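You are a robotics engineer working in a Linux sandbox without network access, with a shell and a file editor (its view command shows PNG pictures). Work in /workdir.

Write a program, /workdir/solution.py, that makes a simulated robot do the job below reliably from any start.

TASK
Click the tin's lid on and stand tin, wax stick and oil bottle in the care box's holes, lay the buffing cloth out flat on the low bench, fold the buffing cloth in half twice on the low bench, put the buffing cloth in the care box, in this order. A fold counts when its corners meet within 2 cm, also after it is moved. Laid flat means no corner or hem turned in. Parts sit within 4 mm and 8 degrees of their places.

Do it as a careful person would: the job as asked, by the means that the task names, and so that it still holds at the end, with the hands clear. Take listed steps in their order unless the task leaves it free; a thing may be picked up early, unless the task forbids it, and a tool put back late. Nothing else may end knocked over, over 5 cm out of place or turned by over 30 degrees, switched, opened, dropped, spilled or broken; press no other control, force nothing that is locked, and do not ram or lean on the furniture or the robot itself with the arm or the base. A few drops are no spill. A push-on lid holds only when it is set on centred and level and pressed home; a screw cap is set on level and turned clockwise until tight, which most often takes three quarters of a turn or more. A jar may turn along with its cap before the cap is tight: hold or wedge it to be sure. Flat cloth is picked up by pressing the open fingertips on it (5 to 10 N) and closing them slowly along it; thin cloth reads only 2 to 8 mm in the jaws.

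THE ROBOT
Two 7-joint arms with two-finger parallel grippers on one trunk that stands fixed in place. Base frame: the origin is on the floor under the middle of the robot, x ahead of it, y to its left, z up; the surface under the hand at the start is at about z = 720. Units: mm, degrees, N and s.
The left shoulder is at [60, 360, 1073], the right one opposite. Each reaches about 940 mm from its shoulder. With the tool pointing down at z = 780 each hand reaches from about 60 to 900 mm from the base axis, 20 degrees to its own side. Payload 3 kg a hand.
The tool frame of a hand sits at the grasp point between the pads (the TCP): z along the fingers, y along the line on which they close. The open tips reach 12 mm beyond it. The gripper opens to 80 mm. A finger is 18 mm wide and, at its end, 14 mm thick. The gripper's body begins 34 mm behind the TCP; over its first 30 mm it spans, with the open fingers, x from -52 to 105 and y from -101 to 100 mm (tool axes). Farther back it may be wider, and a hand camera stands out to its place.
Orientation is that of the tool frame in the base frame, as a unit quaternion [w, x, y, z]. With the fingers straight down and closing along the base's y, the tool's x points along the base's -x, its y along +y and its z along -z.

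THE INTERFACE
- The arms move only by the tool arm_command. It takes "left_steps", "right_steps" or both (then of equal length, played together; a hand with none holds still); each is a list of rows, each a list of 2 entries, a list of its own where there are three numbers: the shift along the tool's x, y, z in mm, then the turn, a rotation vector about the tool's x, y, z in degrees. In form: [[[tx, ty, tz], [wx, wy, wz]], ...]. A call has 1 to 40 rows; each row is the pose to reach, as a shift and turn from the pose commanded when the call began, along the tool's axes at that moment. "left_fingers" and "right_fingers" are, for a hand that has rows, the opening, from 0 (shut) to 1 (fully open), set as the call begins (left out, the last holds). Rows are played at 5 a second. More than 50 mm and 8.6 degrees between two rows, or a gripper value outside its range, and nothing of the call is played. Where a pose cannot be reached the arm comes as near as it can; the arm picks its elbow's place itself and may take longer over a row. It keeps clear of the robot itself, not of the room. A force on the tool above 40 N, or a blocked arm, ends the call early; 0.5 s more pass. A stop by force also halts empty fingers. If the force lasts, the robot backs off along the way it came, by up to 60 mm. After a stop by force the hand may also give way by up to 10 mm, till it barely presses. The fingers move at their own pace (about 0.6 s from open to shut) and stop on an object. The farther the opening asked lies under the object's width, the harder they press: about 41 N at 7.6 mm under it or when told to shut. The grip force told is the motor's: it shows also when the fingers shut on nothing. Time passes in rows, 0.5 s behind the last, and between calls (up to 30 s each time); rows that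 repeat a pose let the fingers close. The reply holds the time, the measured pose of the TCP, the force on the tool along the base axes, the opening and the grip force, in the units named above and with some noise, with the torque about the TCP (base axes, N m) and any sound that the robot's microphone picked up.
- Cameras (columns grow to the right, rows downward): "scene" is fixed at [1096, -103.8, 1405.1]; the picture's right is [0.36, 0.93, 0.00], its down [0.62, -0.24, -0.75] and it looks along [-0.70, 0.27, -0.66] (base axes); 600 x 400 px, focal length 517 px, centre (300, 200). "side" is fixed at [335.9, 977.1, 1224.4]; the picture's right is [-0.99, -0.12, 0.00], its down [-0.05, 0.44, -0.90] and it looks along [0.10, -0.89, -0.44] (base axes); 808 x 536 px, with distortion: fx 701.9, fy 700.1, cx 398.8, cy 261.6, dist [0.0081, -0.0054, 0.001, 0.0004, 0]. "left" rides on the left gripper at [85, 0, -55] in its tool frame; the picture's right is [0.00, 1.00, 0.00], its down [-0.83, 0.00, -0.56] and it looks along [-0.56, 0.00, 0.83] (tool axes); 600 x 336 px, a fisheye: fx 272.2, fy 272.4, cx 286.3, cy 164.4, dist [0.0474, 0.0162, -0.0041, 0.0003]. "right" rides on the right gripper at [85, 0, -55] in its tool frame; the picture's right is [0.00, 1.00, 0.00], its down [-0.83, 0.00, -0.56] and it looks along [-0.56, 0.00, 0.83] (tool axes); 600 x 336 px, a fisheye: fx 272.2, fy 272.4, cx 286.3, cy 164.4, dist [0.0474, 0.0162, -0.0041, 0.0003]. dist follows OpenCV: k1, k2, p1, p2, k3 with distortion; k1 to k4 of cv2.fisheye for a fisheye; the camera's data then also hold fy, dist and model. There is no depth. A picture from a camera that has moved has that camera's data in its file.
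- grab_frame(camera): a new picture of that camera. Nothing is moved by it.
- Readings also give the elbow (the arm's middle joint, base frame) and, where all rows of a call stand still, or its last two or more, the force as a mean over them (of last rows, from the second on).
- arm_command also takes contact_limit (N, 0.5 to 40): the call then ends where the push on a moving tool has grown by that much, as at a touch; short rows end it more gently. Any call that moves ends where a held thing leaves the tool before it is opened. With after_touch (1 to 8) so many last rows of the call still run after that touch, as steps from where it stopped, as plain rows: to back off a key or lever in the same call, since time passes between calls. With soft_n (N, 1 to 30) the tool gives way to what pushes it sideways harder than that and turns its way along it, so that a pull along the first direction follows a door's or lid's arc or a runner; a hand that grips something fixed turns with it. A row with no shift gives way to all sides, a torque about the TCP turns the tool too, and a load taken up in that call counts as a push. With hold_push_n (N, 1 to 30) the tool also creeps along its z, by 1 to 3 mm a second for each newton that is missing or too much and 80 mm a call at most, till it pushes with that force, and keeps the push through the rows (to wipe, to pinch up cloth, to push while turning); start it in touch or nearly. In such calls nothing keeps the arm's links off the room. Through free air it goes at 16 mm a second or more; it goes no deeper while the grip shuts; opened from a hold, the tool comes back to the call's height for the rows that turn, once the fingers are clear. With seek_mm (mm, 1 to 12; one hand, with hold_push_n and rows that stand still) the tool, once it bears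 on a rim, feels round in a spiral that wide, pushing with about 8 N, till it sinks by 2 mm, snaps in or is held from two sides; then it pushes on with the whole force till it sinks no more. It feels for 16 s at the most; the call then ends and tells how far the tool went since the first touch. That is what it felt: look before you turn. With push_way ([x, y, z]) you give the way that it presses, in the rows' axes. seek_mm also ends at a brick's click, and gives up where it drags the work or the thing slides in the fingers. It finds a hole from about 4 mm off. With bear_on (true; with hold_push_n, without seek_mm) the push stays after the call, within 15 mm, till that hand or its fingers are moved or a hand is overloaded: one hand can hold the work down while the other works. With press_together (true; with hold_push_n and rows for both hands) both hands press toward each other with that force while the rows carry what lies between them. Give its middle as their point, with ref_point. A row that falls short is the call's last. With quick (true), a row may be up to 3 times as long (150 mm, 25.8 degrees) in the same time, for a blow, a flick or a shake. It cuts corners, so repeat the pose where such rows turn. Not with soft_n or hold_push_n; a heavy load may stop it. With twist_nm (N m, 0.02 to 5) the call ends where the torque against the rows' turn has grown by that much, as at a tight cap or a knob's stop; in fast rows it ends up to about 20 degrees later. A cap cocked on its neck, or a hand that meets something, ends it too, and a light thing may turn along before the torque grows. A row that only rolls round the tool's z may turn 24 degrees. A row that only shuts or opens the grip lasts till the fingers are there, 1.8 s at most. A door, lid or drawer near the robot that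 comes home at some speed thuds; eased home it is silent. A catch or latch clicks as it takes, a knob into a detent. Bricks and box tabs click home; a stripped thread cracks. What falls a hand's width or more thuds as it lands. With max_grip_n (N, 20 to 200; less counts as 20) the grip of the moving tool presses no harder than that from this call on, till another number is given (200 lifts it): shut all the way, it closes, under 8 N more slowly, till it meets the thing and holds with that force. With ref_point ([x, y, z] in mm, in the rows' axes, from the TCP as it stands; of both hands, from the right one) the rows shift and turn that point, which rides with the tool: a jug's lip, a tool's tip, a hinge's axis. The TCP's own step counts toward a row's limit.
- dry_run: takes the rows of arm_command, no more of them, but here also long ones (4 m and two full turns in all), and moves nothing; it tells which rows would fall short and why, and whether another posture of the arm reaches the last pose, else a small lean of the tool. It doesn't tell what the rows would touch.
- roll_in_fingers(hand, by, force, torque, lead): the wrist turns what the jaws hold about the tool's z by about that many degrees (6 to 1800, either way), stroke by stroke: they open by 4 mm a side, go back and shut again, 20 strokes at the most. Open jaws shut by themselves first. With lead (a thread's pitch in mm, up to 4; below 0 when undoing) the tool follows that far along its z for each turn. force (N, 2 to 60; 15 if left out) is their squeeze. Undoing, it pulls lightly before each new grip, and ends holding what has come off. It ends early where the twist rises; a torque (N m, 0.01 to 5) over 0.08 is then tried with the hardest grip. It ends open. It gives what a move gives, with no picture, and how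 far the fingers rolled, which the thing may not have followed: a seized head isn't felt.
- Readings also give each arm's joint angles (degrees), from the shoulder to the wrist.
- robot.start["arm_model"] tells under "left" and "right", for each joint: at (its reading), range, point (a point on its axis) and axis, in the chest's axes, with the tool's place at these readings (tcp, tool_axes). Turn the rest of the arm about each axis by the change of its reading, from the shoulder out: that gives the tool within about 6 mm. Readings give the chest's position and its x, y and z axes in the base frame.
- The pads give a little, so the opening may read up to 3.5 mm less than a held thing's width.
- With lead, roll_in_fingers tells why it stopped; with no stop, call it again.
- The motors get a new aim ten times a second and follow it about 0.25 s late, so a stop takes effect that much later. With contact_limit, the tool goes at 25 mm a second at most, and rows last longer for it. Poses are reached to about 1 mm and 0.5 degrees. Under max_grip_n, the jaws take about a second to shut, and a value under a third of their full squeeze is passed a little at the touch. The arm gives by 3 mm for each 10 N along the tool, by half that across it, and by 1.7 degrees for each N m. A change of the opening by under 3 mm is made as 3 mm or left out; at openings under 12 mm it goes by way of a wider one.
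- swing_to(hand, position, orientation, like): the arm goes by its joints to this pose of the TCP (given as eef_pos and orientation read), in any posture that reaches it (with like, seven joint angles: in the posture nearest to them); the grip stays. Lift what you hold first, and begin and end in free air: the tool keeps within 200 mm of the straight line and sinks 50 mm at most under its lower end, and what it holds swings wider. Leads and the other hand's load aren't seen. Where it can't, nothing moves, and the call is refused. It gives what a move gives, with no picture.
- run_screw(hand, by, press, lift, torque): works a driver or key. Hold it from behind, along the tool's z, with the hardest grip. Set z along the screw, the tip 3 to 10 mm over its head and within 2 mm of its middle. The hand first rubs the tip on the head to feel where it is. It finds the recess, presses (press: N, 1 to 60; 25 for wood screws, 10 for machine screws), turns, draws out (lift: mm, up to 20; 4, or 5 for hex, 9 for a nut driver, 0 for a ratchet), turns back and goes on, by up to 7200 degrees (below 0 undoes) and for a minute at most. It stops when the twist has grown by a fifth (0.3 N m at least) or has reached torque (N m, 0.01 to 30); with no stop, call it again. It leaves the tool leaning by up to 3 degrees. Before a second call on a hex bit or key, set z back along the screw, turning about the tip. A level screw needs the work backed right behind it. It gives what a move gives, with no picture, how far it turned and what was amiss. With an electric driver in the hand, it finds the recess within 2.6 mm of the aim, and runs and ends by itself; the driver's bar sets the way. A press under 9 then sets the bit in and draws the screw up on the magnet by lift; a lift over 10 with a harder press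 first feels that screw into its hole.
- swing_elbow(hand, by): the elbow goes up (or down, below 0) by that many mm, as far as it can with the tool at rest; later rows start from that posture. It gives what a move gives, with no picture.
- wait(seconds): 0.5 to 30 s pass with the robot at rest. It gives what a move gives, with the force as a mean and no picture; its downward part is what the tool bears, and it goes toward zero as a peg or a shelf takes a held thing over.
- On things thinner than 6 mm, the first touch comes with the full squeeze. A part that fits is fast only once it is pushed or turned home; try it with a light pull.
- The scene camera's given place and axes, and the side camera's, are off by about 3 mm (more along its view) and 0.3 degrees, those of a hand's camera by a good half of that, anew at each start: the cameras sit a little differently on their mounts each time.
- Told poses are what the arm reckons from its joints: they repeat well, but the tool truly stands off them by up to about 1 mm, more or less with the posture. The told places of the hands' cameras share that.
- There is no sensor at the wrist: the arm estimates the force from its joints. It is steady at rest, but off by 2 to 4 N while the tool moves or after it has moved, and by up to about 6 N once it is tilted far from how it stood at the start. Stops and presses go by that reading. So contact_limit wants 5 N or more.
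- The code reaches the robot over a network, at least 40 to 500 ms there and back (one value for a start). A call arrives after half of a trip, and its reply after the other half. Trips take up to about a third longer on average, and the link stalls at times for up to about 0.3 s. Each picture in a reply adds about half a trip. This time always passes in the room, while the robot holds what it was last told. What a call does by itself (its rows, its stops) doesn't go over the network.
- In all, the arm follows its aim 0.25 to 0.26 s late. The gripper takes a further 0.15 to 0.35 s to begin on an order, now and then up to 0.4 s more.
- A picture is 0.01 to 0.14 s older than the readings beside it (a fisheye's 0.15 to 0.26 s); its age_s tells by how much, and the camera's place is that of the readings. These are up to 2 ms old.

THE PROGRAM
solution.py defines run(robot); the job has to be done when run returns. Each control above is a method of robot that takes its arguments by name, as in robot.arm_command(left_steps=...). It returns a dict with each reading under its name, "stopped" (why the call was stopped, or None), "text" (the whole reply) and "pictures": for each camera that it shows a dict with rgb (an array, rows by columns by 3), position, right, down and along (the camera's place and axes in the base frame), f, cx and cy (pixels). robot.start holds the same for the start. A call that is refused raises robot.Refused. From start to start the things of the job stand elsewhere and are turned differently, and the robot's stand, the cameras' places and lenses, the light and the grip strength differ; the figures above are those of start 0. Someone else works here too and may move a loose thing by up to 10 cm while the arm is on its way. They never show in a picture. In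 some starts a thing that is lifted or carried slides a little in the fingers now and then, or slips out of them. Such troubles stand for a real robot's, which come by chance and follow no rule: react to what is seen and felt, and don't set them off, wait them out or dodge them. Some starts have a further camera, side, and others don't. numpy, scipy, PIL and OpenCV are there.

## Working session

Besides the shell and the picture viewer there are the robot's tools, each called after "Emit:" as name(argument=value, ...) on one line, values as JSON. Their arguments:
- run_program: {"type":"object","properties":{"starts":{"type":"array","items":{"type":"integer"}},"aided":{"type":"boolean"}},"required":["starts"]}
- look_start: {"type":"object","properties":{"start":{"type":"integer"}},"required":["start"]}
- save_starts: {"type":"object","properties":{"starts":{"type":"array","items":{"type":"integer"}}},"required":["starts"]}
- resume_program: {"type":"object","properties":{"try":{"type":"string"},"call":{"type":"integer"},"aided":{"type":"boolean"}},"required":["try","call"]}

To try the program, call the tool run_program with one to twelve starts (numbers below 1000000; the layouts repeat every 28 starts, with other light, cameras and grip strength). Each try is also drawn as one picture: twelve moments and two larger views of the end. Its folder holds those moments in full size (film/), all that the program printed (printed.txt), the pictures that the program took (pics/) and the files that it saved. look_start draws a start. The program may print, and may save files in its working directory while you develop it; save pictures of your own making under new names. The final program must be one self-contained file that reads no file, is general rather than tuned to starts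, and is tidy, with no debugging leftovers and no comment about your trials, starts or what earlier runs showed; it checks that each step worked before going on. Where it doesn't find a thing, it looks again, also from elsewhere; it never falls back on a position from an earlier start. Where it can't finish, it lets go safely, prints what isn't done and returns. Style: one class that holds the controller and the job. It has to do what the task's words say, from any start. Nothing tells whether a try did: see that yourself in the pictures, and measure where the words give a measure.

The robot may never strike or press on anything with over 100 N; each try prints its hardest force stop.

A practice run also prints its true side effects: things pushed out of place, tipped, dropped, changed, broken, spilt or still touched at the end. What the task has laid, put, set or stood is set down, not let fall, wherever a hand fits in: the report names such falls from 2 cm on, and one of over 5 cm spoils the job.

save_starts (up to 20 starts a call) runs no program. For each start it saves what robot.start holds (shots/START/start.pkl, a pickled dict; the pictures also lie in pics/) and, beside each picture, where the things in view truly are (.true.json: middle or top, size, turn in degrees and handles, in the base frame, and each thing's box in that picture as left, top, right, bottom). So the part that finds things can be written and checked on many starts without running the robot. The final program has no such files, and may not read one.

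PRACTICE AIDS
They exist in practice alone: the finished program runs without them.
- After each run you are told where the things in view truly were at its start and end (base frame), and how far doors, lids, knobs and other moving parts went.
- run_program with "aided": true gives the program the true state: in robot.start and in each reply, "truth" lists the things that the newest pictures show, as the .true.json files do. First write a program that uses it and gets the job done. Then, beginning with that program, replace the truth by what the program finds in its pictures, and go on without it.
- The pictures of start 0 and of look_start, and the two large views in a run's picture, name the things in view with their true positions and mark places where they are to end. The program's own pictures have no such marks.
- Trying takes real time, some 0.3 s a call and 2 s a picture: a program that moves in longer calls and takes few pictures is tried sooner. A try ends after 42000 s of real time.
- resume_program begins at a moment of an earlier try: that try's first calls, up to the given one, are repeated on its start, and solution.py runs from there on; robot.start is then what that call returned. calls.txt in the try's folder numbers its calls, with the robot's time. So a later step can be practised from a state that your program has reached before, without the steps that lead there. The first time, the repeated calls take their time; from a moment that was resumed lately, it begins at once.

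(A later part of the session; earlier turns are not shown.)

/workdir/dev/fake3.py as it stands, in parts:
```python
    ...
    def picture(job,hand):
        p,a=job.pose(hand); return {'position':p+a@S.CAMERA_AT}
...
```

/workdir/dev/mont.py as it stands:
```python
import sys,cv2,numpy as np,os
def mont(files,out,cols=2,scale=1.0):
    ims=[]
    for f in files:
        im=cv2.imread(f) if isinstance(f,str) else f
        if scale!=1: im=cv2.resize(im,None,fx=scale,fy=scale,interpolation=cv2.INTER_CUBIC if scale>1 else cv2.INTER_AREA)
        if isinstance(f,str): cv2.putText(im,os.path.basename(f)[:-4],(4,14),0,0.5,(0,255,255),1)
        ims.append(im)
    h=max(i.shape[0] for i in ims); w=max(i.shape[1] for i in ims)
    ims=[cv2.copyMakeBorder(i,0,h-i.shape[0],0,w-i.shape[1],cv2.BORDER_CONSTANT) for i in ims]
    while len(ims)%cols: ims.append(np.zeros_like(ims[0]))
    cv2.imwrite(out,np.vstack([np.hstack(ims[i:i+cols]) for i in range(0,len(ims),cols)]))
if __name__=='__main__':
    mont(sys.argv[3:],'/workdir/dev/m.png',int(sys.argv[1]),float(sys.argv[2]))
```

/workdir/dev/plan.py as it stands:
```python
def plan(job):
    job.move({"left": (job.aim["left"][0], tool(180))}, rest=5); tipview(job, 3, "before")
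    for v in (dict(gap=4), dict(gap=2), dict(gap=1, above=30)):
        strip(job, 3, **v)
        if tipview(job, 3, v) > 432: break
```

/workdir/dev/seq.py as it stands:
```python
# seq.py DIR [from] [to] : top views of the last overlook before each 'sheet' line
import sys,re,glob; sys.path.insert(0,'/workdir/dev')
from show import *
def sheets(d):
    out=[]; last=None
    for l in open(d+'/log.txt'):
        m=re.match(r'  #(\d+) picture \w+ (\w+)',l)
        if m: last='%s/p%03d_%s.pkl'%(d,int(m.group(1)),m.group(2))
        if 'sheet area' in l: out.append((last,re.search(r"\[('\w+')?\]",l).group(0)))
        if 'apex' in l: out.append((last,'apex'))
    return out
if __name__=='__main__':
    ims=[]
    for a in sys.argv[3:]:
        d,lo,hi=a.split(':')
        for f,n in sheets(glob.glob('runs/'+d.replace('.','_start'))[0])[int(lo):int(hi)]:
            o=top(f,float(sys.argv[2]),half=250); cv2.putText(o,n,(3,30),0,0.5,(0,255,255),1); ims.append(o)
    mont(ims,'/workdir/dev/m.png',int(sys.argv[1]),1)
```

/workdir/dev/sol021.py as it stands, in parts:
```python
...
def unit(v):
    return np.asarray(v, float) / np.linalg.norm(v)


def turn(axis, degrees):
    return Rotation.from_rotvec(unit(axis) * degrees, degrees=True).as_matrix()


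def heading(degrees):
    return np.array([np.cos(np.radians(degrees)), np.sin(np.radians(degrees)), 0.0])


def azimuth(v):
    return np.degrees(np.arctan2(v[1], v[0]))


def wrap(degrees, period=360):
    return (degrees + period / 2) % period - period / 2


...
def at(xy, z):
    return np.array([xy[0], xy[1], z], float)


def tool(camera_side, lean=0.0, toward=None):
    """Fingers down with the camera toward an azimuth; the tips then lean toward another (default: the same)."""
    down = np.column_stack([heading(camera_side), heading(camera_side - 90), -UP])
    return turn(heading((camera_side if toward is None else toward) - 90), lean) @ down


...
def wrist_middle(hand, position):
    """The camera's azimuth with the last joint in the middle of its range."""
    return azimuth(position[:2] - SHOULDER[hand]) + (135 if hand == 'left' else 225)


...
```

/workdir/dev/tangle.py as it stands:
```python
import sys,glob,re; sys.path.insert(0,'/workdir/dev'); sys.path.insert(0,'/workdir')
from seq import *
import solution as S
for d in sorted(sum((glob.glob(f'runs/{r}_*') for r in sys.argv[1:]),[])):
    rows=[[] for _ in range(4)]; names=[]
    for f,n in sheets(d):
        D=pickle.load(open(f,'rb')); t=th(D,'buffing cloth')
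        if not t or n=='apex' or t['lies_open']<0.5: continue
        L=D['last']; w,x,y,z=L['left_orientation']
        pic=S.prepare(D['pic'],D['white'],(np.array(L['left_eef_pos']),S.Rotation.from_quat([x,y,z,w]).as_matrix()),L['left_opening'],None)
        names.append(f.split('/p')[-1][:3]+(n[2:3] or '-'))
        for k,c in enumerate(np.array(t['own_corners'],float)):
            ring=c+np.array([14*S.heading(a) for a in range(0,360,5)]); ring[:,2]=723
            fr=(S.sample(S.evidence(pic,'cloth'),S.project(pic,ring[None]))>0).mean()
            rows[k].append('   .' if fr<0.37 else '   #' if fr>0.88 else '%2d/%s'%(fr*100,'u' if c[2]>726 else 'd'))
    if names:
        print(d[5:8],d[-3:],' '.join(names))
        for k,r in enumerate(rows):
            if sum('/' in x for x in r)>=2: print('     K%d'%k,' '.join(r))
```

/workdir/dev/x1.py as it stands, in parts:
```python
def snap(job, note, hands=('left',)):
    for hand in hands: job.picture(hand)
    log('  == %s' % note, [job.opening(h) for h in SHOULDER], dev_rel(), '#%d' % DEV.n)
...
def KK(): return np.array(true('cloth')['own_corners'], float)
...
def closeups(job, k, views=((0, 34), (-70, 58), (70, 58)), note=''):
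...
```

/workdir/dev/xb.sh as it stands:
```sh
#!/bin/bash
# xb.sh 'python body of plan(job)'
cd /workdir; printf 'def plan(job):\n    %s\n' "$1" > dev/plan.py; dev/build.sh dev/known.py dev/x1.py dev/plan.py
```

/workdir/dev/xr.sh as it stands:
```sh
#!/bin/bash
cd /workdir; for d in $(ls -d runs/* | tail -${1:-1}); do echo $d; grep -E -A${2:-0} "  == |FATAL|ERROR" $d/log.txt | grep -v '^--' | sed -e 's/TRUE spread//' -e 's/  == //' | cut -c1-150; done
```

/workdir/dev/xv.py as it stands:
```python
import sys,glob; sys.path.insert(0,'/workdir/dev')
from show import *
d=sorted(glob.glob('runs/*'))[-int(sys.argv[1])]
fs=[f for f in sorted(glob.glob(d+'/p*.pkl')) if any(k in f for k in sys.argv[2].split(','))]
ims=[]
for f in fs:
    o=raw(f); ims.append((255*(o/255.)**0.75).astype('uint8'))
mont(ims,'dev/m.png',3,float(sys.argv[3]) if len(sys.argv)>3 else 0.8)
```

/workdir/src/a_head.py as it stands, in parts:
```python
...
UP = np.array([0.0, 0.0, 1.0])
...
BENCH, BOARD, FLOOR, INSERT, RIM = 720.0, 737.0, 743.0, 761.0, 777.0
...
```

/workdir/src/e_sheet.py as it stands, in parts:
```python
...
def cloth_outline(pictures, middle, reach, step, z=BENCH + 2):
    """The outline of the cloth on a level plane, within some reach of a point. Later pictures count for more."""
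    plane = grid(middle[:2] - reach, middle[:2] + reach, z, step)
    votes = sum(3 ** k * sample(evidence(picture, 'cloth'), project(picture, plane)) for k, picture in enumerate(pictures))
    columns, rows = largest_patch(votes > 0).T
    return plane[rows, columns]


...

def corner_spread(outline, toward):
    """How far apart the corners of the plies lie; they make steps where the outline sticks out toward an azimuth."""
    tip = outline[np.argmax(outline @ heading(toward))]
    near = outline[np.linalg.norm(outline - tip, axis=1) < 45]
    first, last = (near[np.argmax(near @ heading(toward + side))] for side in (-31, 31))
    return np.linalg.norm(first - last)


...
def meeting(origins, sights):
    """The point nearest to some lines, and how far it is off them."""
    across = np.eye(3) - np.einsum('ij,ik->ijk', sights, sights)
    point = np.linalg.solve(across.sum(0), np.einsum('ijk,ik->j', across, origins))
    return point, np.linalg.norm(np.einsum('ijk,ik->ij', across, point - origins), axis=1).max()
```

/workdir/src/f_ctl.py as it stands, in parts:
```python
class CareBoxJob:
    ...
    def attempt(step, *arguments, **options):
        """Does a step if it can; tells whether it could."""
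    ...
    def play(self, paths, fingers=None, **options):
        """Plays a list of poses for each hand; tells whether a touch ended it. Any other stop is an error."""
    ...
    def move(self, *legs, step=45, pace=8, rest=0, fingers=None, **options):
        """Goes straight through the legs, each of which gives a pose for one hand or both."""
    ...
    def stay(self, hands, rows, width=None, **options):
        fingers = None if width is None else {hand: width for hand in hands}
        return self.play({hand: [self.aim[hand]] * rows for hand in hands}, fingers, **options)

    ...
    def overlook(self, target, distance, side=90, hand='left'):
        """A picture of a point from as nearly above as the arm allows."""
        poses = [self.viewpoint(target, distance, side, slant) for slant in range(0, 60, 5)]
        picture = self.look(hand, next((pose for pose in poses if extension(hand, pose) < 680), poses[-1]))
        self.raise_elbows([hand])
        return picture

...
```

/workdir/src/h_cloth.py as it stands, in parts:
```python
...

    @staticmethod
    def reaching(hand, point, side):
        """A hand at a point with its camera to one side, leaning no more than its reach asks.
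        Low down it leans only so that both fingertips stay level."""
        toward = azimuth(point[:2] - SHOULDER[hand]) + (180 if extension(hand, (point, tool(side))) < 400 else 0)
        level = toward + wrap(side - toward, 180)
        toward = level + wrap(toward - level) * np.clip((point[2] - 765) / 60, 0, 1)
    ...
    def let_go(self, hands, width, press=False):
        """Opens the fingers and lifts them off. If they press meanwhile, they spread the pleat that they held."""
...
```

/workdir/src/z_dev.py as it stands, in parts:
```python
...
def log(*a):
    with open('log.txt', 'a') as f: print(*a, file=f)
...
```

View /workdir/dev/m.png

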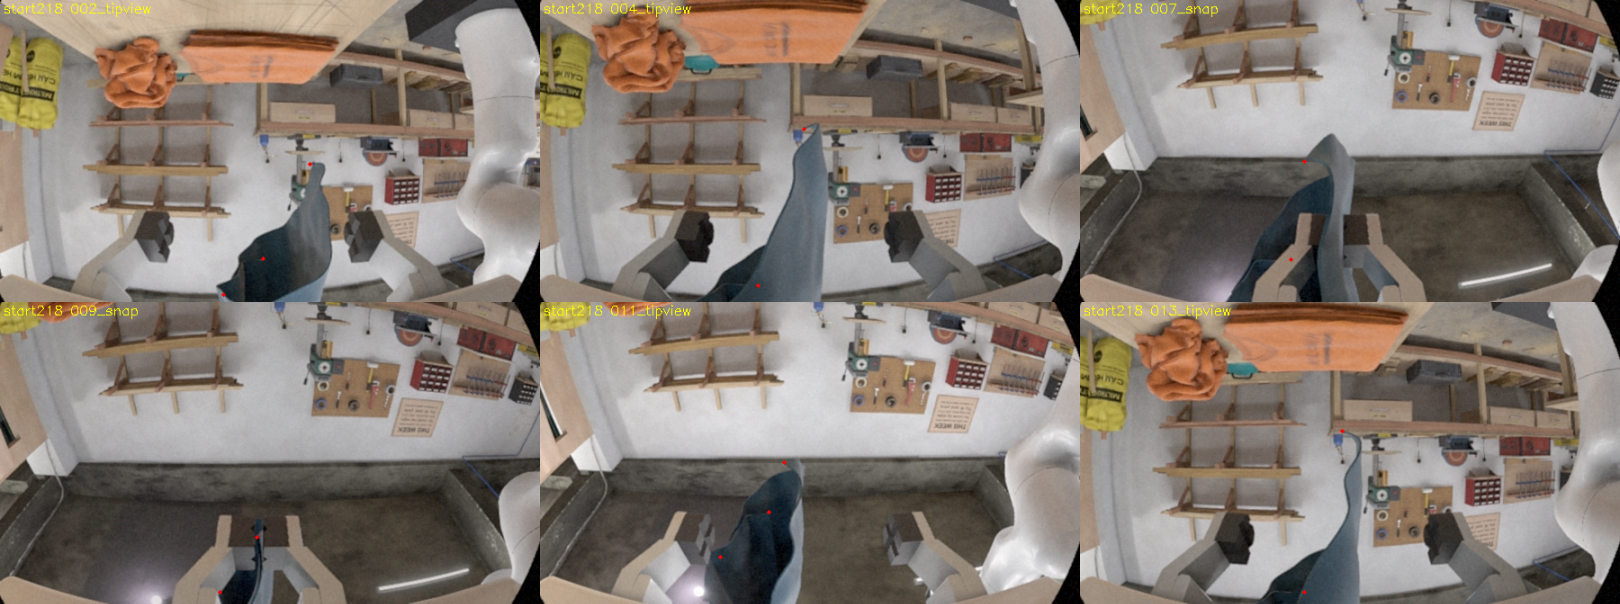

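```bash
cd /workdir
cat >> dev/x1.py <<'EOF'
def hold_tip(job, k, z, above=40):
    T = KK()[k]; grip, axes = T + above * UP - (6, 0, 0), tool(270, 90, 90)
    job.move({'right': (grip - 110 * heading(90), axes)}, {'right': (grip, axes)}, step=30, fingers={'right': 80})
    job.stay(['right'], 3, 4); job.move({'right': (at(grip, z), axes)}, step=8); job.stay(['right'], 3, 0); snap(job, 'clamped', ('right',))
def drop_tip(job):
    p, a = job.aim['right']; job.stay(['right'], 2, 80); job.move({'right': (p - 100 * heading(90), a)})
def roll_tip(job, by):
    p, a = job.aim['right']; h = p + 9 * UP
    def pose(t): R = turn((0, 1, 0), t); return h + R @ (p - h) - 6 * UP, R @ a
    job.attempt(job.play, {'right': [pose(t) for t in np.linspace(0, by, 12)] + [pose(by)] * 3}); snap(job, 'rolled', ('right',))
    job.play({'right': [pose(t) for t in np.linspace(by, 0, 12)]})
EOF
dev/xb.sh 'job.move({"left": (job.aim["left"][0], tool(180))}, rest=5); tipview(job, 3, "before")
    hold_tip(job, 3, 966); job.robot.wait(seconds=30); DEV.n += 1; drop_tip(job); tipview(job, 3, "held 30 s")
    hold_tip(job, 3, 964); roll_tip(job, 70); drop_tip(job); tipview(job, 3, "bent 70")'; grep -E "sheet|ERROR|  == " runs/022_start218/log.txt | cut -c1-170 | head -24; python dev/tangle.py 021 022 2>/dev/null | cut -c1-200 | head -40
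```

```text
  sheet area 0.30 [301.  29. 312. 126.] stray 91 [] TRUE open 0.29 top 778 sides [154, 172, 209, 175] diag [318, 73] z [3, 1, 1, 2]
  sheet area 0.83 [344. 286. 350. 279.] stray 10 ['out'] TRUE open 0.81 top 741 sides [283, 351, 287, 342] diag [459, 438] z [1, 1, 1, 9]
  sheet area 0.85 [350. 280. 363. 296.] stray 10 ['out'] TRUE open 0.83 top 746 sides [259, 351, 246, 338] diag [442, 412] z [2, 1, 1, 13]
  sheet area 0.97 [350. 319. 352. 333.] stray 14 ['in'] TRUE open 0.95 top 740 sides [336, 354, 322, 338] diag [490, 465] z [1, 1, 1, 1]
  sheet area 1.02 [353. 338. 352. 352.] stray 13 ['smooth'] TRUE open 1.00 top 726 sides [356, 356, 340, 339] diag [503, 480] z [1, 1, 1, 1]
  sheet area 1.02 [353. 337. 356. 351.] stray 16 ['smooth'] TRUE open 1.00 top 726 sides [355, 356, 340, 339] diag [503, 480] z [1, 1, 1, 1]
  sheet area 0.88 [340. 294. 361. 291.] stray 14 ['out'] TRUE open 0.85 top 744 sides [254, 344, 250, 342] diag [439, 412] z [1, 3, 3, 10]
ERROR stopped in row 1 (left hand): the force on the tool passed its limit at 40 N (the readings are from after the stop); the commanded pose is now the measured one
  sheet area 0.37 [106. 378.  64. 309.] stray 74 [] TRUE open 0.37 top 760 sides [190, 139, 272, 58] diag [329, 133] z [5, 1, 9, 11]
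ERROR stopped in row 2 (left hand): the held thing left the tool; the commanded pose is now the measured one
  sheet area 0.37 [119. 375.  68. 290.] stray 68 [] TRUE open 0.37 top 760 sides [194, 130, 265, 60] diag [324, 135] z [6, 1, 1, 11]
  sheet area 0.66 [236. 286. 309. 328.] stray 22 ['out'] TRUE open 0.65 top 767 sides [309, 326, 157, 276] diag [300, 435] z [8, 33, 3, 1]
  sheet area 0.71 [291. 291. 282. 281.] stray 21 ['out'] TRUE open 0.70 top 747 sides [254, 262, 191, 253] diag [365, 309] z [1, 1, 23, 2]
  sheet area 0.61 [252. 281. 307. 225.] stray 15 ['out'] TRUE open 0.59 top 758 sides [248, 198, 206, 236] diag [335, 290] z [1, 7, 12, 1]
ERROR no neighbouring corner came out
ERROR an arm fell short
  sheet area 0.36 [ 51. 359. 155. 357.] stray 46 [] TRUE open 0.36 top 759 sides [264, 127, 103, 319] diag [390, 79] z [11, 15, 1, 16]
  sheet area 0.88 [345. 309. 300. 323.] stray 31 ['out'] TRUE open 0.85 top 749 sides [280, 279, 278, 344] diag [445, 386] z [1, 1, 1, 11]
  sheet area 0.94 [352. 293. 336. 328.] stray 21 ['in'] TRUE open 0.92 top 740 sides [327, 336, 307, 340] diag [473, 453] z [1, 19, 1, 1]
  sheet area 0.99 [357. 319. 338. 344.] stray 23 ['smooth'] TRUE open 0.97 top 739 sides [342, 337, 335, 338] diag [491, 464] z [1, 19, 1, 1]
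  sheet area 0.99 [358. 321. 337. 344.] stray 23 ['smooth'] TRUE open 0.97 top 739 sides [343, 337, 336, 340] diag [494, 464] z [1, 19, 1, 1]
  sheet area 0.83 [341. 261. 356. 290.] stray 17 ['out'] TRUE open 0.81 top 754 sides [248, 343, 237, 325] diag [430, 395] z [1, 1, 2, 3]
  sheet area 0.97 [347. 322. 339. 337.] stray 15 ['in'] TRUE open 0.96 top 737 sides [340, 349, 322, 337] diag [485, 468] z [6, 1, 1, 9]
  sheet area 1.02 [352. 342. 340. 351.] stray 13 ['smooth'] TRUE open 1.00 top 731 sides [353, 355, 342, 338] diag [501, 480] z [6, 1, 1, 9]
021 168 211o 230i 247s 376o 395o 412i 429s 534o
     K2 41/d    .    .    # 37/u    .    .    .
021 170 238o 257i 280s 298s 315s 334o 353i 368s 386s 406s 426o 445i 464o 481i
     K0 59/u 41/d    .    .    .    .    .    .    .    . 61/d    .    # 58/d
     K3    . 62/d 62/d 62/d 61/d    # 51/u 52/u 51/u 54/u    #    #    # 41/u
021 171 244o 265i 283s 383o 402i 420s 437s 523o 544o 565o
     K1 47/u    .    .    #    .    .    . 52/u    . 62/d
     K2 73/d    .    .    .    .    .    . 79/d    # 75/d
021 172 297o 316i 333s 348s 365s 562o
021 173 156o 198o 215i 393o 412o 429i 444s 462s 479s 499o 516i 535o
     K0    .    .    . 63/d 56/u    .    .    .    . 58/d 59/d 68/u
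     K1    .    .    .    #    # 45/u 43/u 43/u 44/u 58/d 72/d    #
     K2 75/d 61/d 40/d    #    . 50/d 52/d 54/d 55/d 61/d    . 51/d
     K3    #    # 83/d    .    . 59/d 56/d 54/d 58/d    # 43/u 61/d
021 175 159o 178o 198o 215i 229- 249o 270o 287i 306o 323i 433- 497o
     K0 48/d 70/d 45/u 44/d 40/d 52/d 51/d 41/d 77/u    .    .    #
     K1    . 62/d    # 50/u 48/u 70/d    # 47/u    # 55/d    # 72/d
     K2    #    . 56/d    .    .    . 52/d    . 55/d 52/d 65/d 75/d
     K3    . 87/d 58/d 76/d 63/d    # 61/d 72/d    #    .    #    .
021 177 148o 167i 195s 290o 310o 327i 350s 369s 385s 476o 495o
     K1 73/d    .    . 43/u    .    .    .    .    .    . 50/d
     K2 68/d    .    . 75/d    .    .    .    .    . 58/d    .
021 179 156o 173i 188s 205s
021 180 177o 196o 213i 240o 282o 301o 320i 337s 354s 369s 388o 405i 425o
     K0 40/d    .    . 40/d    .    .    .    .    .    . 47/u    . 50/d
     K1    .    #    # 81/u 50/d    . 76/d 75/d 69/d 70/d    # 37/u 77/d
     K2    .    .    .    #    . 72/d    .    .    .    . 55/d 79/d 73/d
     K3    #    # 45/u    # 72/u 80/d    .    .    .    .    .    . 65/d
021 185 153o 172i 190s 205s 220s 386o 405i 420s 436s 452s 471o 490i
     K1 80/u    .    .    .    .    .    .    .    .    . 73/d    .
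     K2 58/d    .    .    .    . 40/d    .    .    .    .    .    .
021 188 235o 256i 274s 394o 414o 431i 448s 534o
     K0 72/d    .    .    . 52/d    .    . 44/d
     K1    .    .    . 63/u    .    .    . 86/d
     K3    .    .    . 38/u 62/d    .    .    .
021 191 225o 244i 261s 276s 437o 456i 473s 490s 578o
022 196 337o 356o 375i 390s 405s 424o 443i 458s 475s 496o 552o 571o 593o 758o
     K0    . 44/d    .    .    . 55/d 52/d 47/d 47/d 47/d    .    . 44/d    .
     K1 62/d    # 68/u 66/u 69/u 72/u 61/u 47/d 50/d 80/u 59/u 77/d    # 77/d
     K2    .    . 65/d 62/d 59/d 59/d    .    .    .    .    . 48/d    .    .
```

Emit:
resume_program(try="052_start218", call=221, aided=true)

```text
start 218: the program ran to its end; ended at 498 s after 28 calls; force stops 0; side effects: care cloth is still touched; picture: runs/054_start218/film.png
truly, at the start (base frame, mm): polish tin middle [300.0, 46.0, 748.0], turned -30.0 degrees; wax stick middle [495.0, 38.0, 768.0], turned -82.0 degrees; oil bottle middle [550.0, 38.0, 783.0], turned -90.0 degrees; polish lid middle [438.0, 38.0, 743.0], turned -90.0 degrees; buffing cloth middle [521.0, 255.0, 736.0], its own corners [[509.0, 401.0, 723.0], [531.0, 249.0, 721.0], [625.0, 105.0, 721.0], [460.0, 233.0, 722.0]], 29% lying open; low bench top [582.0, 240.0, 720.0], turned -90.0 degrees; care box top [450.0, -219.0, 743.0], turned -90.0 degrees; care box middle [450.0, -180.0, 757.0], turned -90.0 degrees; care kit board middle [450.0, -130.0, 735.0], turned -90.0 degrees
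truly, at the end (base frame, mm): polish tin middle [387.0, -63.0, 760.0], turned -158.0 degrees; wax stick middle [460.0, -64.0, 774.0], turned -90.0 degrees; oil bottle middle [522.0, -64.0, 789.0], turned -90.0 degrees; polish lid middle [387.0, -63.0, 775.0], turned -112.0 degrees; buffing cloth middle [464.0, 357.0, 1189.0], its own corners [[518.0, 336.0, 1110.0], [502.0, 335.0, 1392.0], [462.0, 386.0, 1101.0], [418.0, 347.0, 960.0]], 14% lying open; low bench top [582.0, 240.0, 720.0], turned -90.0 degrees; care box top [450.0, -219.0, 743.0], turned -90.0 degrees
```

```bash
cd /workdir; dev/xr.sh 1; python dev/xv.py 1 tipview,snap 0.9
```

```text
runs/054_start218
tip before diag 424 [423. 346. 976.] #4
clamped [2.5, 1.8]  107 / 445 [[0, 0, 391], [-19, 7, 674], [-48, 61, 381], [-103, 29, 238]] top 1415 #9
tip held 30 s diag 437 [422. 341. 963.] #15
clamped [2.6, 1.8]  106 / 444 [[0, 0, 391], [-17, 7, 674], [-50, 60, 381], [-104, 22, 239]] top 1415 #20
rolled [2.6, 1.8]  117 / 439 [[0, 0, 391], [-17, 6, 671], [-45, 59, 380], [-115, 21, 243]] top 1415 #22
tip bent 70 diag 440 [418. 346. 960.] #28
```

View /workdir/dev/m.png

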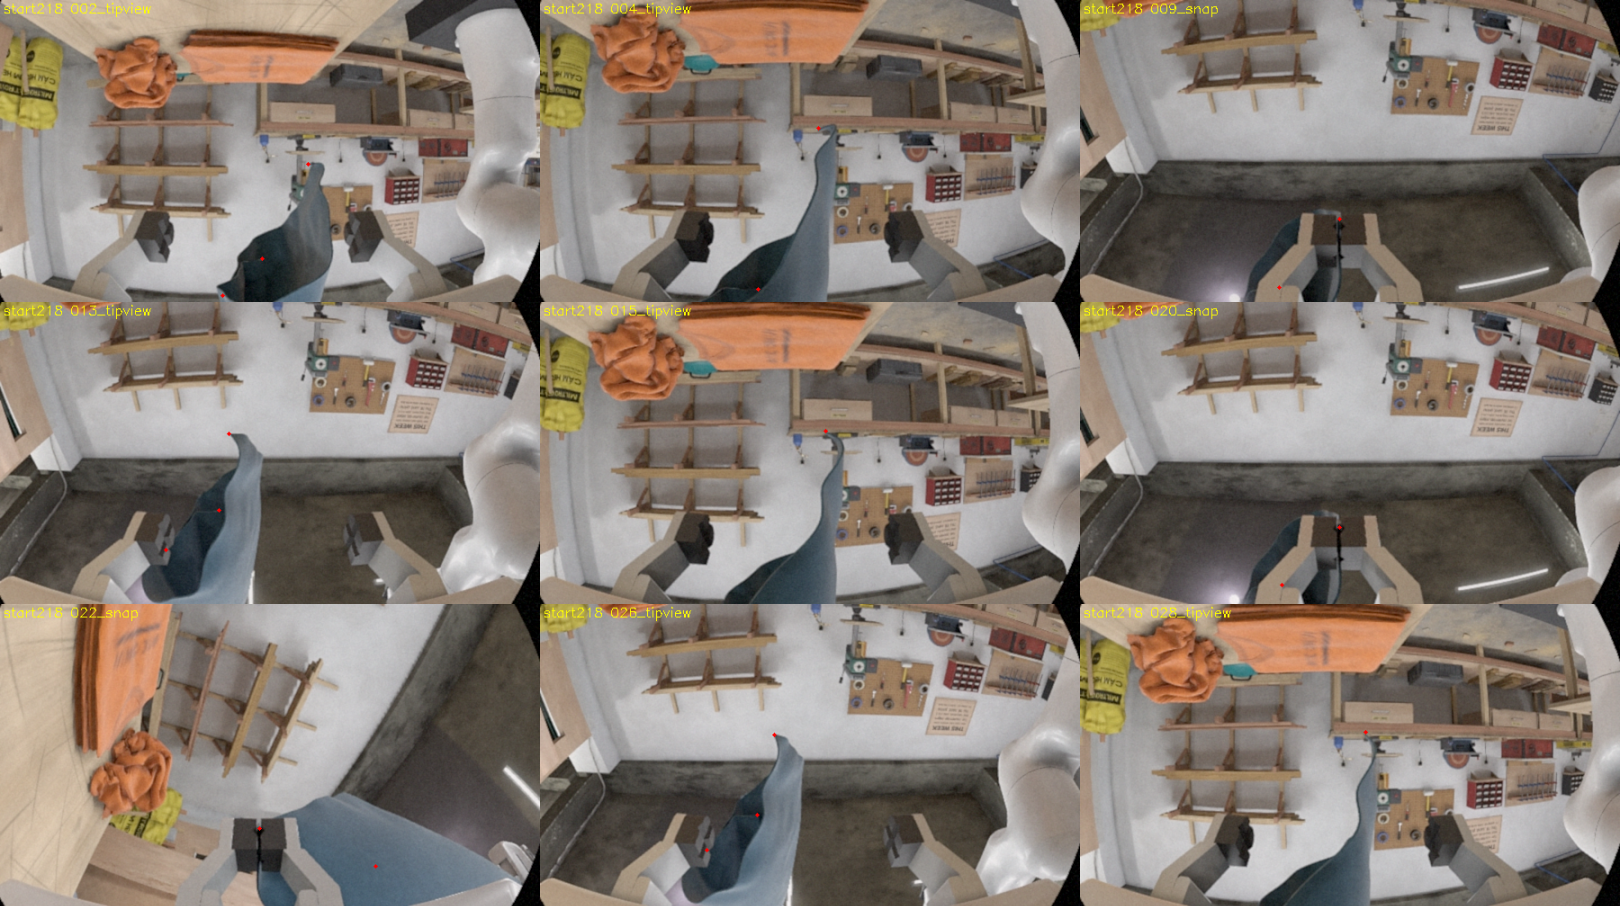

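```bash
cd /workdir; cat dev/tangle.py; sed -n 1,30p dev/show.py | cut -c1-220; grep -nE "see_cloth|sheet|picture" runs/022_start218/log.txt | awk -F: '$1>0' | grep -B1 sheet | grep picture | cut -c1-30 | tr '\n' ' '
```

```text
import sys,glob,re; sys.path.insert(0,'/workdir/dev'); sys.path.insert(0,'/workdir')
from seq import *
import solution as S
for d in sorted(sum((glob.glob(f'runs/{r}_*') for r in sys.argv[1:]),[])):
    rows=[[] for _ in range(4)]; names=[]
    for f,n in sheets(d):
        D=pickle.load(open(f,'rb')); t=th(D,'buffing cloth')
        if not t or n=='apex' or t['lies_open']<0.5: continue
        L=D['last']; w,x,y,z=L['left_orientation']
        pic=S.prepare(D['pic'],D['white'],(np.array(L['left_eef_pos']),S.Rotation.from_quat([x,y,z,w]).as_matrix()),L['left_opening'],None)
        names.append(f.split('/p')[-1][:3]+(n[2:3] or '-'))
        for k,c in enumerate(np.array(t['own_corners'],float)):
            ring=c+np.array([14*S.heading(a) for a in range(0,360,5)]); ring[:,2]=723
            fr=(S.sample(S.evidence(pic,'cloth'),S.project(pic,ring[None]))>0).mean()
            rows[k].append('   .' if fr<0.37 else '   #' if fr>0.88 else '%2d/%s'%(fr*100,'u' if c[2]>726 else 'd'))
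    if names:
        print(d[5:8],d[-3:],' '.join(names))
        for k,r in enumerate(rows):
            if sum('/' in x for x in r)>=2: print('     K%d'%k,' '.join(r))
import sys,pickle,glob,os; sys.path.insert(0,'/workdir/dev')
import numpy as np,cv2
from base1 import ortho,project
from mont import mont
def th(d,name):
    for t in d['truth'] or []:
        if t['name']==name and 'centre' in t: return t
def top(f,res=1.6,z=722,half=290):
    d=pickle.load(open(f,'rb')); t=th(d,'buffing cloth'); c=np.array(t['centre'])
    x0,y0=c[0]-half,c[1]-half
    o=ortho(d['pic'],x0,x0+2*half,y0,y0+2*half,z,res)[:,:,::-1].copy()
    for k in t['own_corners']: cv2.circle(o,(int((k[1]-y0)/res),int((k[0]-x0)/res)),3,(0,0,255),-1)
    cv2.putText(o,f.split('/')[-2][4:]+' '+os.path.basename(f)[1:-4]+' %.2f'%t['lies_open'],(3,14),0,0.5,(0,255,255),1)
    return o
def raw(f):
    d=pickle.load(open(f,'rb')); t=th(d,'buffing cloth'); o=d['pic']['rgb'][:,:,::-1].copy()
    if t:
      for k in project(d['pic'],np.array(t['own_corners'])): cv2.circle(o,tuple(int(v) for v in np.clip(k,-999,999)),2,(0,0,255),-1)
    cv2.putText(o,f.split('/')[-2][4:]+' '+os.path.basename(f)[1:-4],(3,14),0,0.5,(0,255,255),1)
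    return o
if __name__=='__main__':
    mode,cols,sc=sys.argv[1],int(sys.argv[2]),float(sys.argv[3])
    mont([top(f,sc) if mode=='top' else raw(f) for f in sys.argv[4:]],'/workdir/dev/m.png',cols,1 if mode=='top' else sc)
131:  #115 picture left overlo 205:  #159 picture left overlo 248:  #179 picture left overlo 288:  #198 picture left overlo 322:  #213 picture left overlo 356:  #228 picture left overlo 400:  #248 picture left overlo 429:  #266 picture left overlo 457:  #282 picture left overlo 530:  #325 picture left overlo 572:  #344 picture left overlo 614:  #363 picture left overlo 684:  #406 picture left overlo 758:  #450 picture left overlo 798:  #468 picture left overlo 833:  #484 picture left overlo 867:  #499 picture left overlo 909:  #518 picture left overlo 947:  #535 picture left overlo 982:  #551 picture left overlo 1017:  #567 picture left overl 1061:  #587 picture left overl 1103:  #606 picture left overl 1141:  #623 picture left overl 1175:  #638 picture left overl 1209:  #653 picture left overl 1281:  #695 picture left overl 1323:  #714 picture left overl 1366:  #734 picture left overl 1440:  #778 picture left overl 1482:  #797 picture left overl 1525:  #817 picture left overl 
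```

```bash
cd /workdir; python dev/show.py top 4 1.45 $(for n in 159 179 198 248 450 468 484 518 535 551 587 606; do ls runs/022_start218/p${n}_*.pkl; done)
```

```text
(no output)
```

View /workdir/dev/m.png

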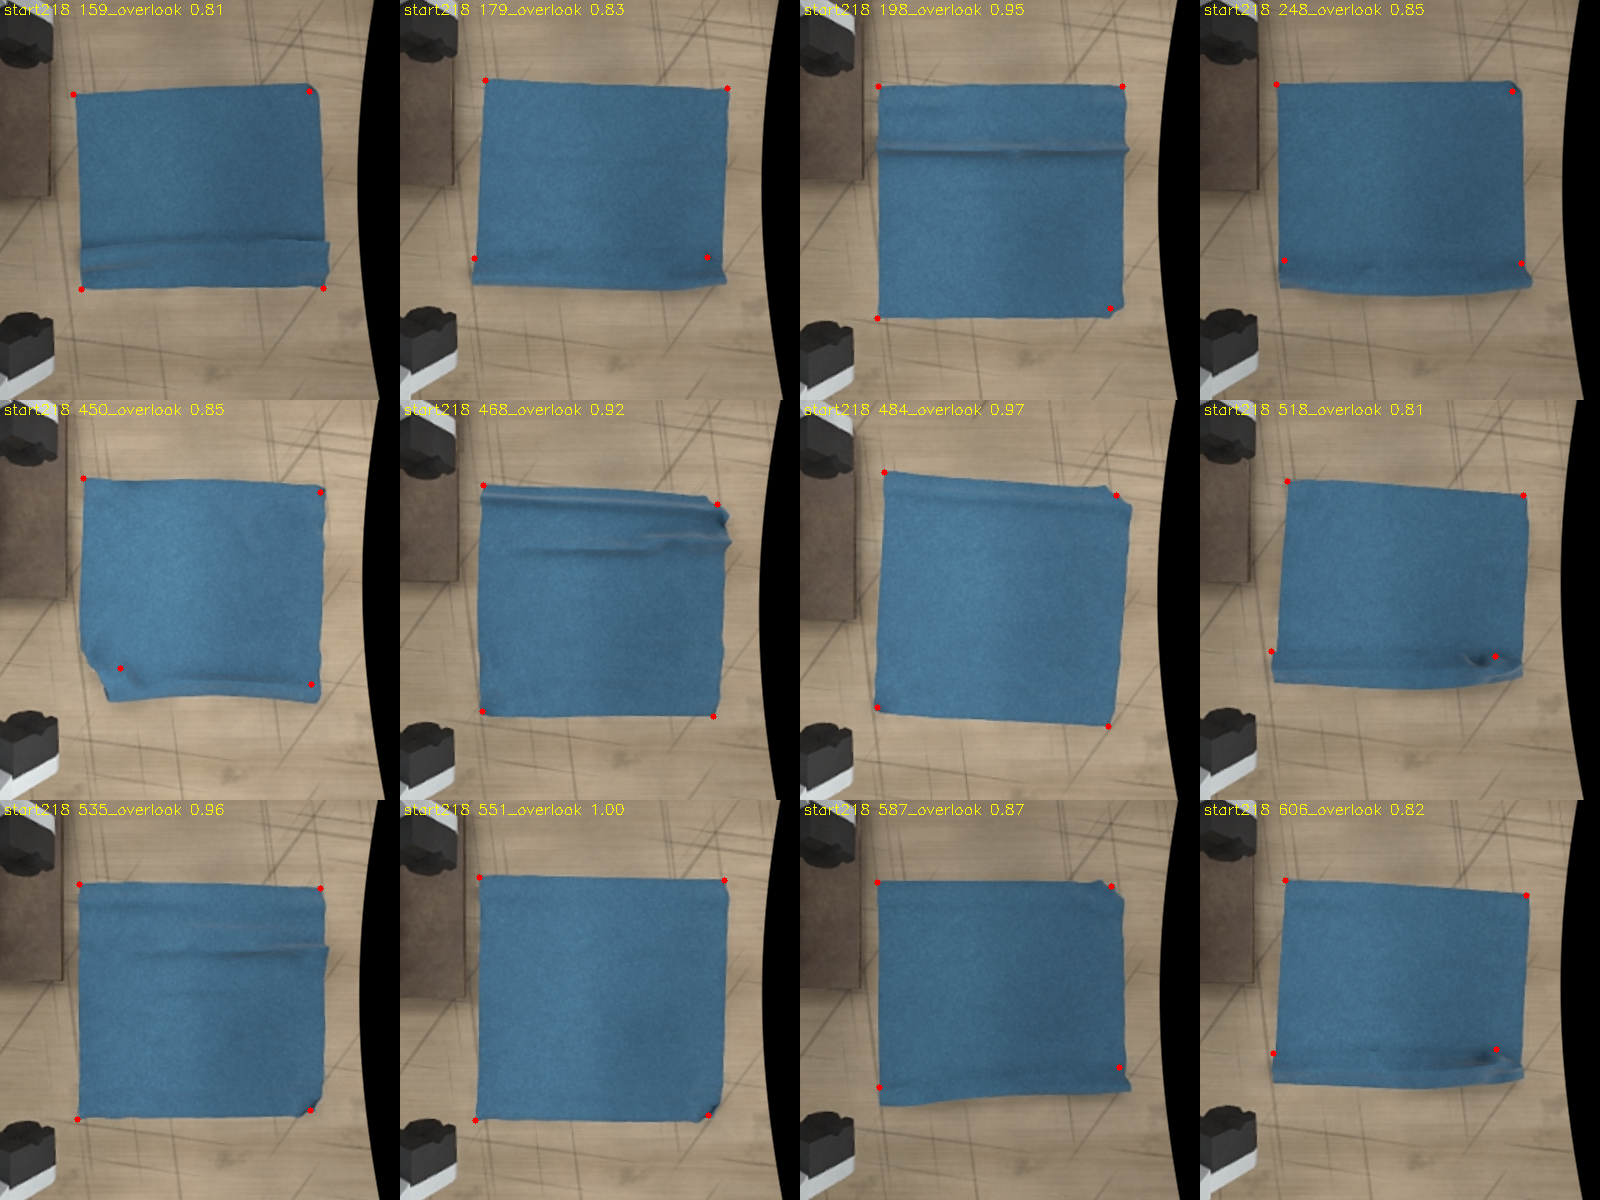

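```bash
cd /workdir; cp -r src src_bak_054; python - <<'EOF'
import re
p='src/e_sheet.py'; s=open(p).read()
s=s.replace('''def corner_spread(''','''def hems_meeting(outline, toward):
    """Where the hems of a corner would meet, the way out along its diagonal, and how far the cloth ends short of that."""
    around = np.roll(outline, -np.argmax(outline @ heading(toward)), 0)
    middles, hems = [], []
    for side in (around, around[::-1]):
        distance = np.linalg.norm(side - around[0], axis=1)
        points = side[np.argmax(distance > 45):np.argmax(distance > 110)]
        if len(points) < 10:
            return None
        middles.append(points.mean(0))
        hems.append(unit(points[:len(points) // 2].mean(0) - points[len(points) // 2:].mean(0)))
    if abs(hems[0] @ hems[1]) > 0.3:
        return None
    point, out = meeting(np.array(middles), np.array(hems))[0], unit(hems[0] + hems[1])
    return SimpleNamespace(point=point, out=out, short=((point - outline) @ out).min())


def corner_spread(''')
open(p,'w').write(s)
p='src/h_cloth.py'; s=open(p).read()
s=s.replace('''    @staticmethod
    def leading(tips, way, pitch):
        """The left hand with its fingertips at a point, closing along a way and leaning toward it."""
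        axes = tool(45 + wrap(azimuth(way) + 45, 180), pitch, azimuth(-way))
''','''    @staticmethod
    def leading(tips, way, pitch, side=45):
        """The left hand with its fingertips at a point, closing along a way and leaning toward it;
        its camera points as nearly as that allows toward a side."""
        axes = tool(side + wrap(azimuth(way) + 90 - side, 180), pitch, azimuth(-way))
''')
open(p,'w').write(s)
EOF
cat >> dev/x1.py <<'EOF'
def uncurl(job, k, hover=4, inward=110, high=75, pitch=50, W=44, at_=17):
    job.picture('left'); K = KK(); toward = azimuth(K[k] - K[k - 2])
    tip = hems_meeting(cloth_outline([job.overlook(at(K[k] - 35 * heading(toward), BENCH + 2), 230, 135)], K[k], 150, 1), toward)
    log('  == tip', tip.point.round(), tip.out.round(2), 'short %.0f' % tip.short, K[k])
    u = tip.out; hinge = at(tip.point - at_ * u, BENCH); side = wrist_middle('left', hinge)
    side += wrap(azimuth(u) + 90 - side, 180)
    job.move(job.leading(hinge + 50 * UP, u, 0, side), job.leading(hinge + hover * UP, u, 0, side), step=20, rest=1, fingers={'left': W}); snap(job, 'astride')
    job.stay(['left'], 3, 0); snap(job, 'shut')
    job.move(job.leading(hinge + 50 * UP - 20 * u, u, 0, side), job.leading(hinge + high * UP - inward * u, u, pitch, side), step=20, rest=1); snap(job, 'bent')
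    job.move(job.leading(hinge + 55 * UP - 25 * u, u, 0, side), job.leading(hinge + 10 * UP + 2 * u, u, 0, side), step=15, rest=1); snap(job, 'back')
    job.let_go(['left'], 40)
    closeups(job, k, ((180, 45), (90, 60)), 'after')
EOF
dev/xb.sh 'job.picture("left"); k = int(np.argmax(KK() @ (-1, 1, 0))); closeups(job, k, ((90, 60),), "before"); uncurl(job, k)'; sed -n 246,250p runs/022_start218/calls.txt
```

```text
246 464.4 s grab_frame
247 466.1 s arm_command
248 466.3 s grab_frame
249 466.8 s dry_run
250 470.8 s arm_command
```

Emit:
resume_program(try="022_start218", call=248, aided=true)

```text
start 218: the program ran to its end; ended at 506 s after 23 calls; force stops 2, the hardest at 40 N; side effects: none; picture: runs/055_start218/film.png
truly, at the start (base frame, mm): polish tin middle [300.0, 46.0, 748.0], turned -30.0 degrees; wax stick middle [495.0, 38.0, 768.0], turned -82.0 degrees; oil bottle middle [550.0, 38.0, 783.0], turned -90.0 degrees; polish lid middle [438.0, 38.0, 743.0], turned -90.0 degrees; buffing cloth middle [521.0, 255.0, 736.0], its own corners [[509.0, 401.0, 723.0], [531.0, 249.0, 721.0], [625.0, 105.0, 721.0], [460.0, 233.0, 722.0]], 29% lying open; low bench top [582.0, 240.0, 720.0], turned -90.0 degrees; care box top [450.0, -219.0, 743.0], turned -90.0 degrees; care box middle [450.0, -180.0, 757.0], turned -90.0 degrees; care kit board middle [450.0, -130.0, 735.0], turned -90.0 degrees
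truly, at the end (base frame, mm): polish tin middle [387.0, -63.0, 760.0], turned -158.0 degrees; wax stick middle [460.0, -64.0, 774.0], turned -90.0 degrees; oil bottle middle [522.0, -64.0, 789.0], turned -90.0 degrees; polish lid middle [387.0, -63.0, 775.0], turned -112.0 degrees; buffing cloth middle [598.0, 295.0, 723.0], its own corners [[431.0, 116.0, 721.0], [685.0, 127.0, 723.0], [690.0, 471.0, 723.0], [435.0, 464.0, 733.0]], 85% lying open; low bench top [582.0, 240.0, 720.0], turned -90.0 degrees; care box top [450.0, -219.0, 743.0], turned -90.0 degrees; folded orange t-shirt middle [476.0, 703.0, 729.0], turned -91.0 degrees; folded orange t-shirt middle [470.0, 711.0, 749.0], turned -89.0 degrees; care box middle [450.0, -180.0, 757.0], turned -90.0 degrees; care kit board middle [450.0, -130.0, 735.0], turned -90.0 degrees; vent leaflet middle [669.0, 350.0, 463.0], turned -90.0 degrees; orange t-shirt middle [774.0, 719.0, 763.0], its own corners (two of the hem, then the upper outer ends) [[684.0, 695.0, 723.0], [780.0, 730.0, 722.0], [687.0, 609.0, 729.0], [707.0, 776.0, 721.0]], the middle of its top edge [877.0, 688.0, 722.0], 12% lying open
truly, parts that move: first castor wheel turns from 0 (shut) to 360 (open) degrees: -0 at the start, -0 to -0 on the way, -0 at the end; first castor fork turns from 0 (shut) to 360 (open) degrees: 0 at the start, 0 to 0 on the way, 0 at the end
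```

```bash
cd /workdir; dev/xr.sh 1;  grep -E "^  #" runs/055*/log.txt | cut -c1-230 | grep -v picture; python dev/xv.py 1 closeups,snap 0.9
```

```text
runs/055_start218
corner before [ 4. -2.  9.] TRUE open 0.85 top 744 sides [254, 344, 250, 342] diag [439, 412] z [1, 3, 3, 10] #4
tip [428. 468. 722.] [-0.71  0.7   0.  ] short 10 [440. 458. 730.]
astride [43.9, 60.2]  439 / 439 [[0, 0, 1], [254, 11, 3], [259, 355, 3], [9, 342, 10]] top 744 #9
shut [1.8, 60.2]  439 / 439 [[0, 0, 1], [254, 11, 3], [259, 355, 3], [11, 341, 10]] top 744 #11
bent [1.6, 60.2]  439 / 439 [[0, 0, 1], [254, 11, 3], [259, 355, 3], [85, 266, 78]] top 798 #13
back [1.6, 60.2]  439 / 439 [[0, 0, 1], [254, 11, 3], [259, 355, 3], [9, 342, 16]] top 744 #15
corner after [-1.  4. 12.] TRUE open 0.85 top 744 sides [254, 344, 255, 348] diag [439, 420] z [1, 3, 3, 13] #23
  #2 l t=470.4 rt=198 n=14  at [436. 436. 783.] err [ 0.6 -1.  -0.9] 0.3 F [-1.  0.  0.] op 79.9 J [-25, 20, 9, 141, 9, 44, -166]  
  #3 l t=471.8 rt=201 n=3  at [436. 437. 758.] err [ 0.5 -0.5 -0.3] 0.2 F [-0.  1.  0.] op 79.9 J [-24, 24, 9, 140, 9, 40, -166]  
  #6 l t=477.3 rt=214 n=20  at [489. 402. 858.] err [ 0.3 -0.5 -1. ] 0.2 F [-1.  1.  0.] op 79.9 J [14, 16, -11, 132, -22, 60, -27]  
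  #8 l t=482.4 rt=228 n=20  at [441. 456. 735.] err [ 0.8 -0.8 -0.9] 0.2 F [-1. -1. -0.] op 43.9 J [-9, 26, -1, 152, 18, 2, 18]  
  #10 l t=484.5 rt=240 n=3  at [441. 456. 735.] err [ 0.9 -1.  -0.6] 0.3 F [-1. -1.  0.] op 1.8 J [-9, 25, -1, 152, 18, 2, 18]  
  #12 l t=487.9 rt=265 n=11  at [512. 385. 803.] err [ 0.7 -0.6 -0. ] 0.4 F [ 0. -2. -1.] op 1.6 J [-91, 70, 73, 150, 55, -18, -52]  
  #14 l t=491.4 rt=292 n=12  at [440. 457. 742.] err [ 1.2 -0.9 -0.3] 0.5 F [-1.  0.  2.] op 1.6 J [-8, 24, -2, 153, 21, 3, 15]  
  #16 l t=493.3 rt=303 n=2  at [440. 457. 741.] err [ 1.2 -1.3 -1.2] 0.5 F [-1.  0.  1.] op 39.6 J [-8, 24, -1, 153, 21, 3, 15]  
  #17 l t=494.8 rt=306 n=4  at [439. 456. 811.] err [-0.5 -0.3 -0.1] 0.1 F [-0.  0. -0.] op 39.6 J [2, 10, -14, 157, 12, 14, 22]  
  #18 l t=498.4 rt=312 n=14  at [460. 427. 779.] err [-0.3 -0.3  0.1] 0.3 F [-1. -1.  0.] op 39.6 J [-40, 20, 28, 155, 13, 3, -80]  
  #19 l t=499.8 rt=315 n=3  at [460. 428. 754.] err [-0.4  0.6  0.5] 0.3 F [-0.  0.  1.] op 79.6 J [-37, 25, 24, 154, 11, -1, -80]  
  #21 l t=503.9 rt=322 n=15  at [435. 437. 784.] err [-0.8 -0.   0.8] 0.4 F [-0.  0. -0.] op 79.6 J [-55, 25, 37, 141, -10, 44, -152]  
  #22 l t=505.2 rt=324 n=3  at [435. 438. 759.] err [-0.4  0.4  0.3] 0.4 F [0. 1. 0.] op 79.6 J [-53, 29, 34, 140, -13, 41, -150]  
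```

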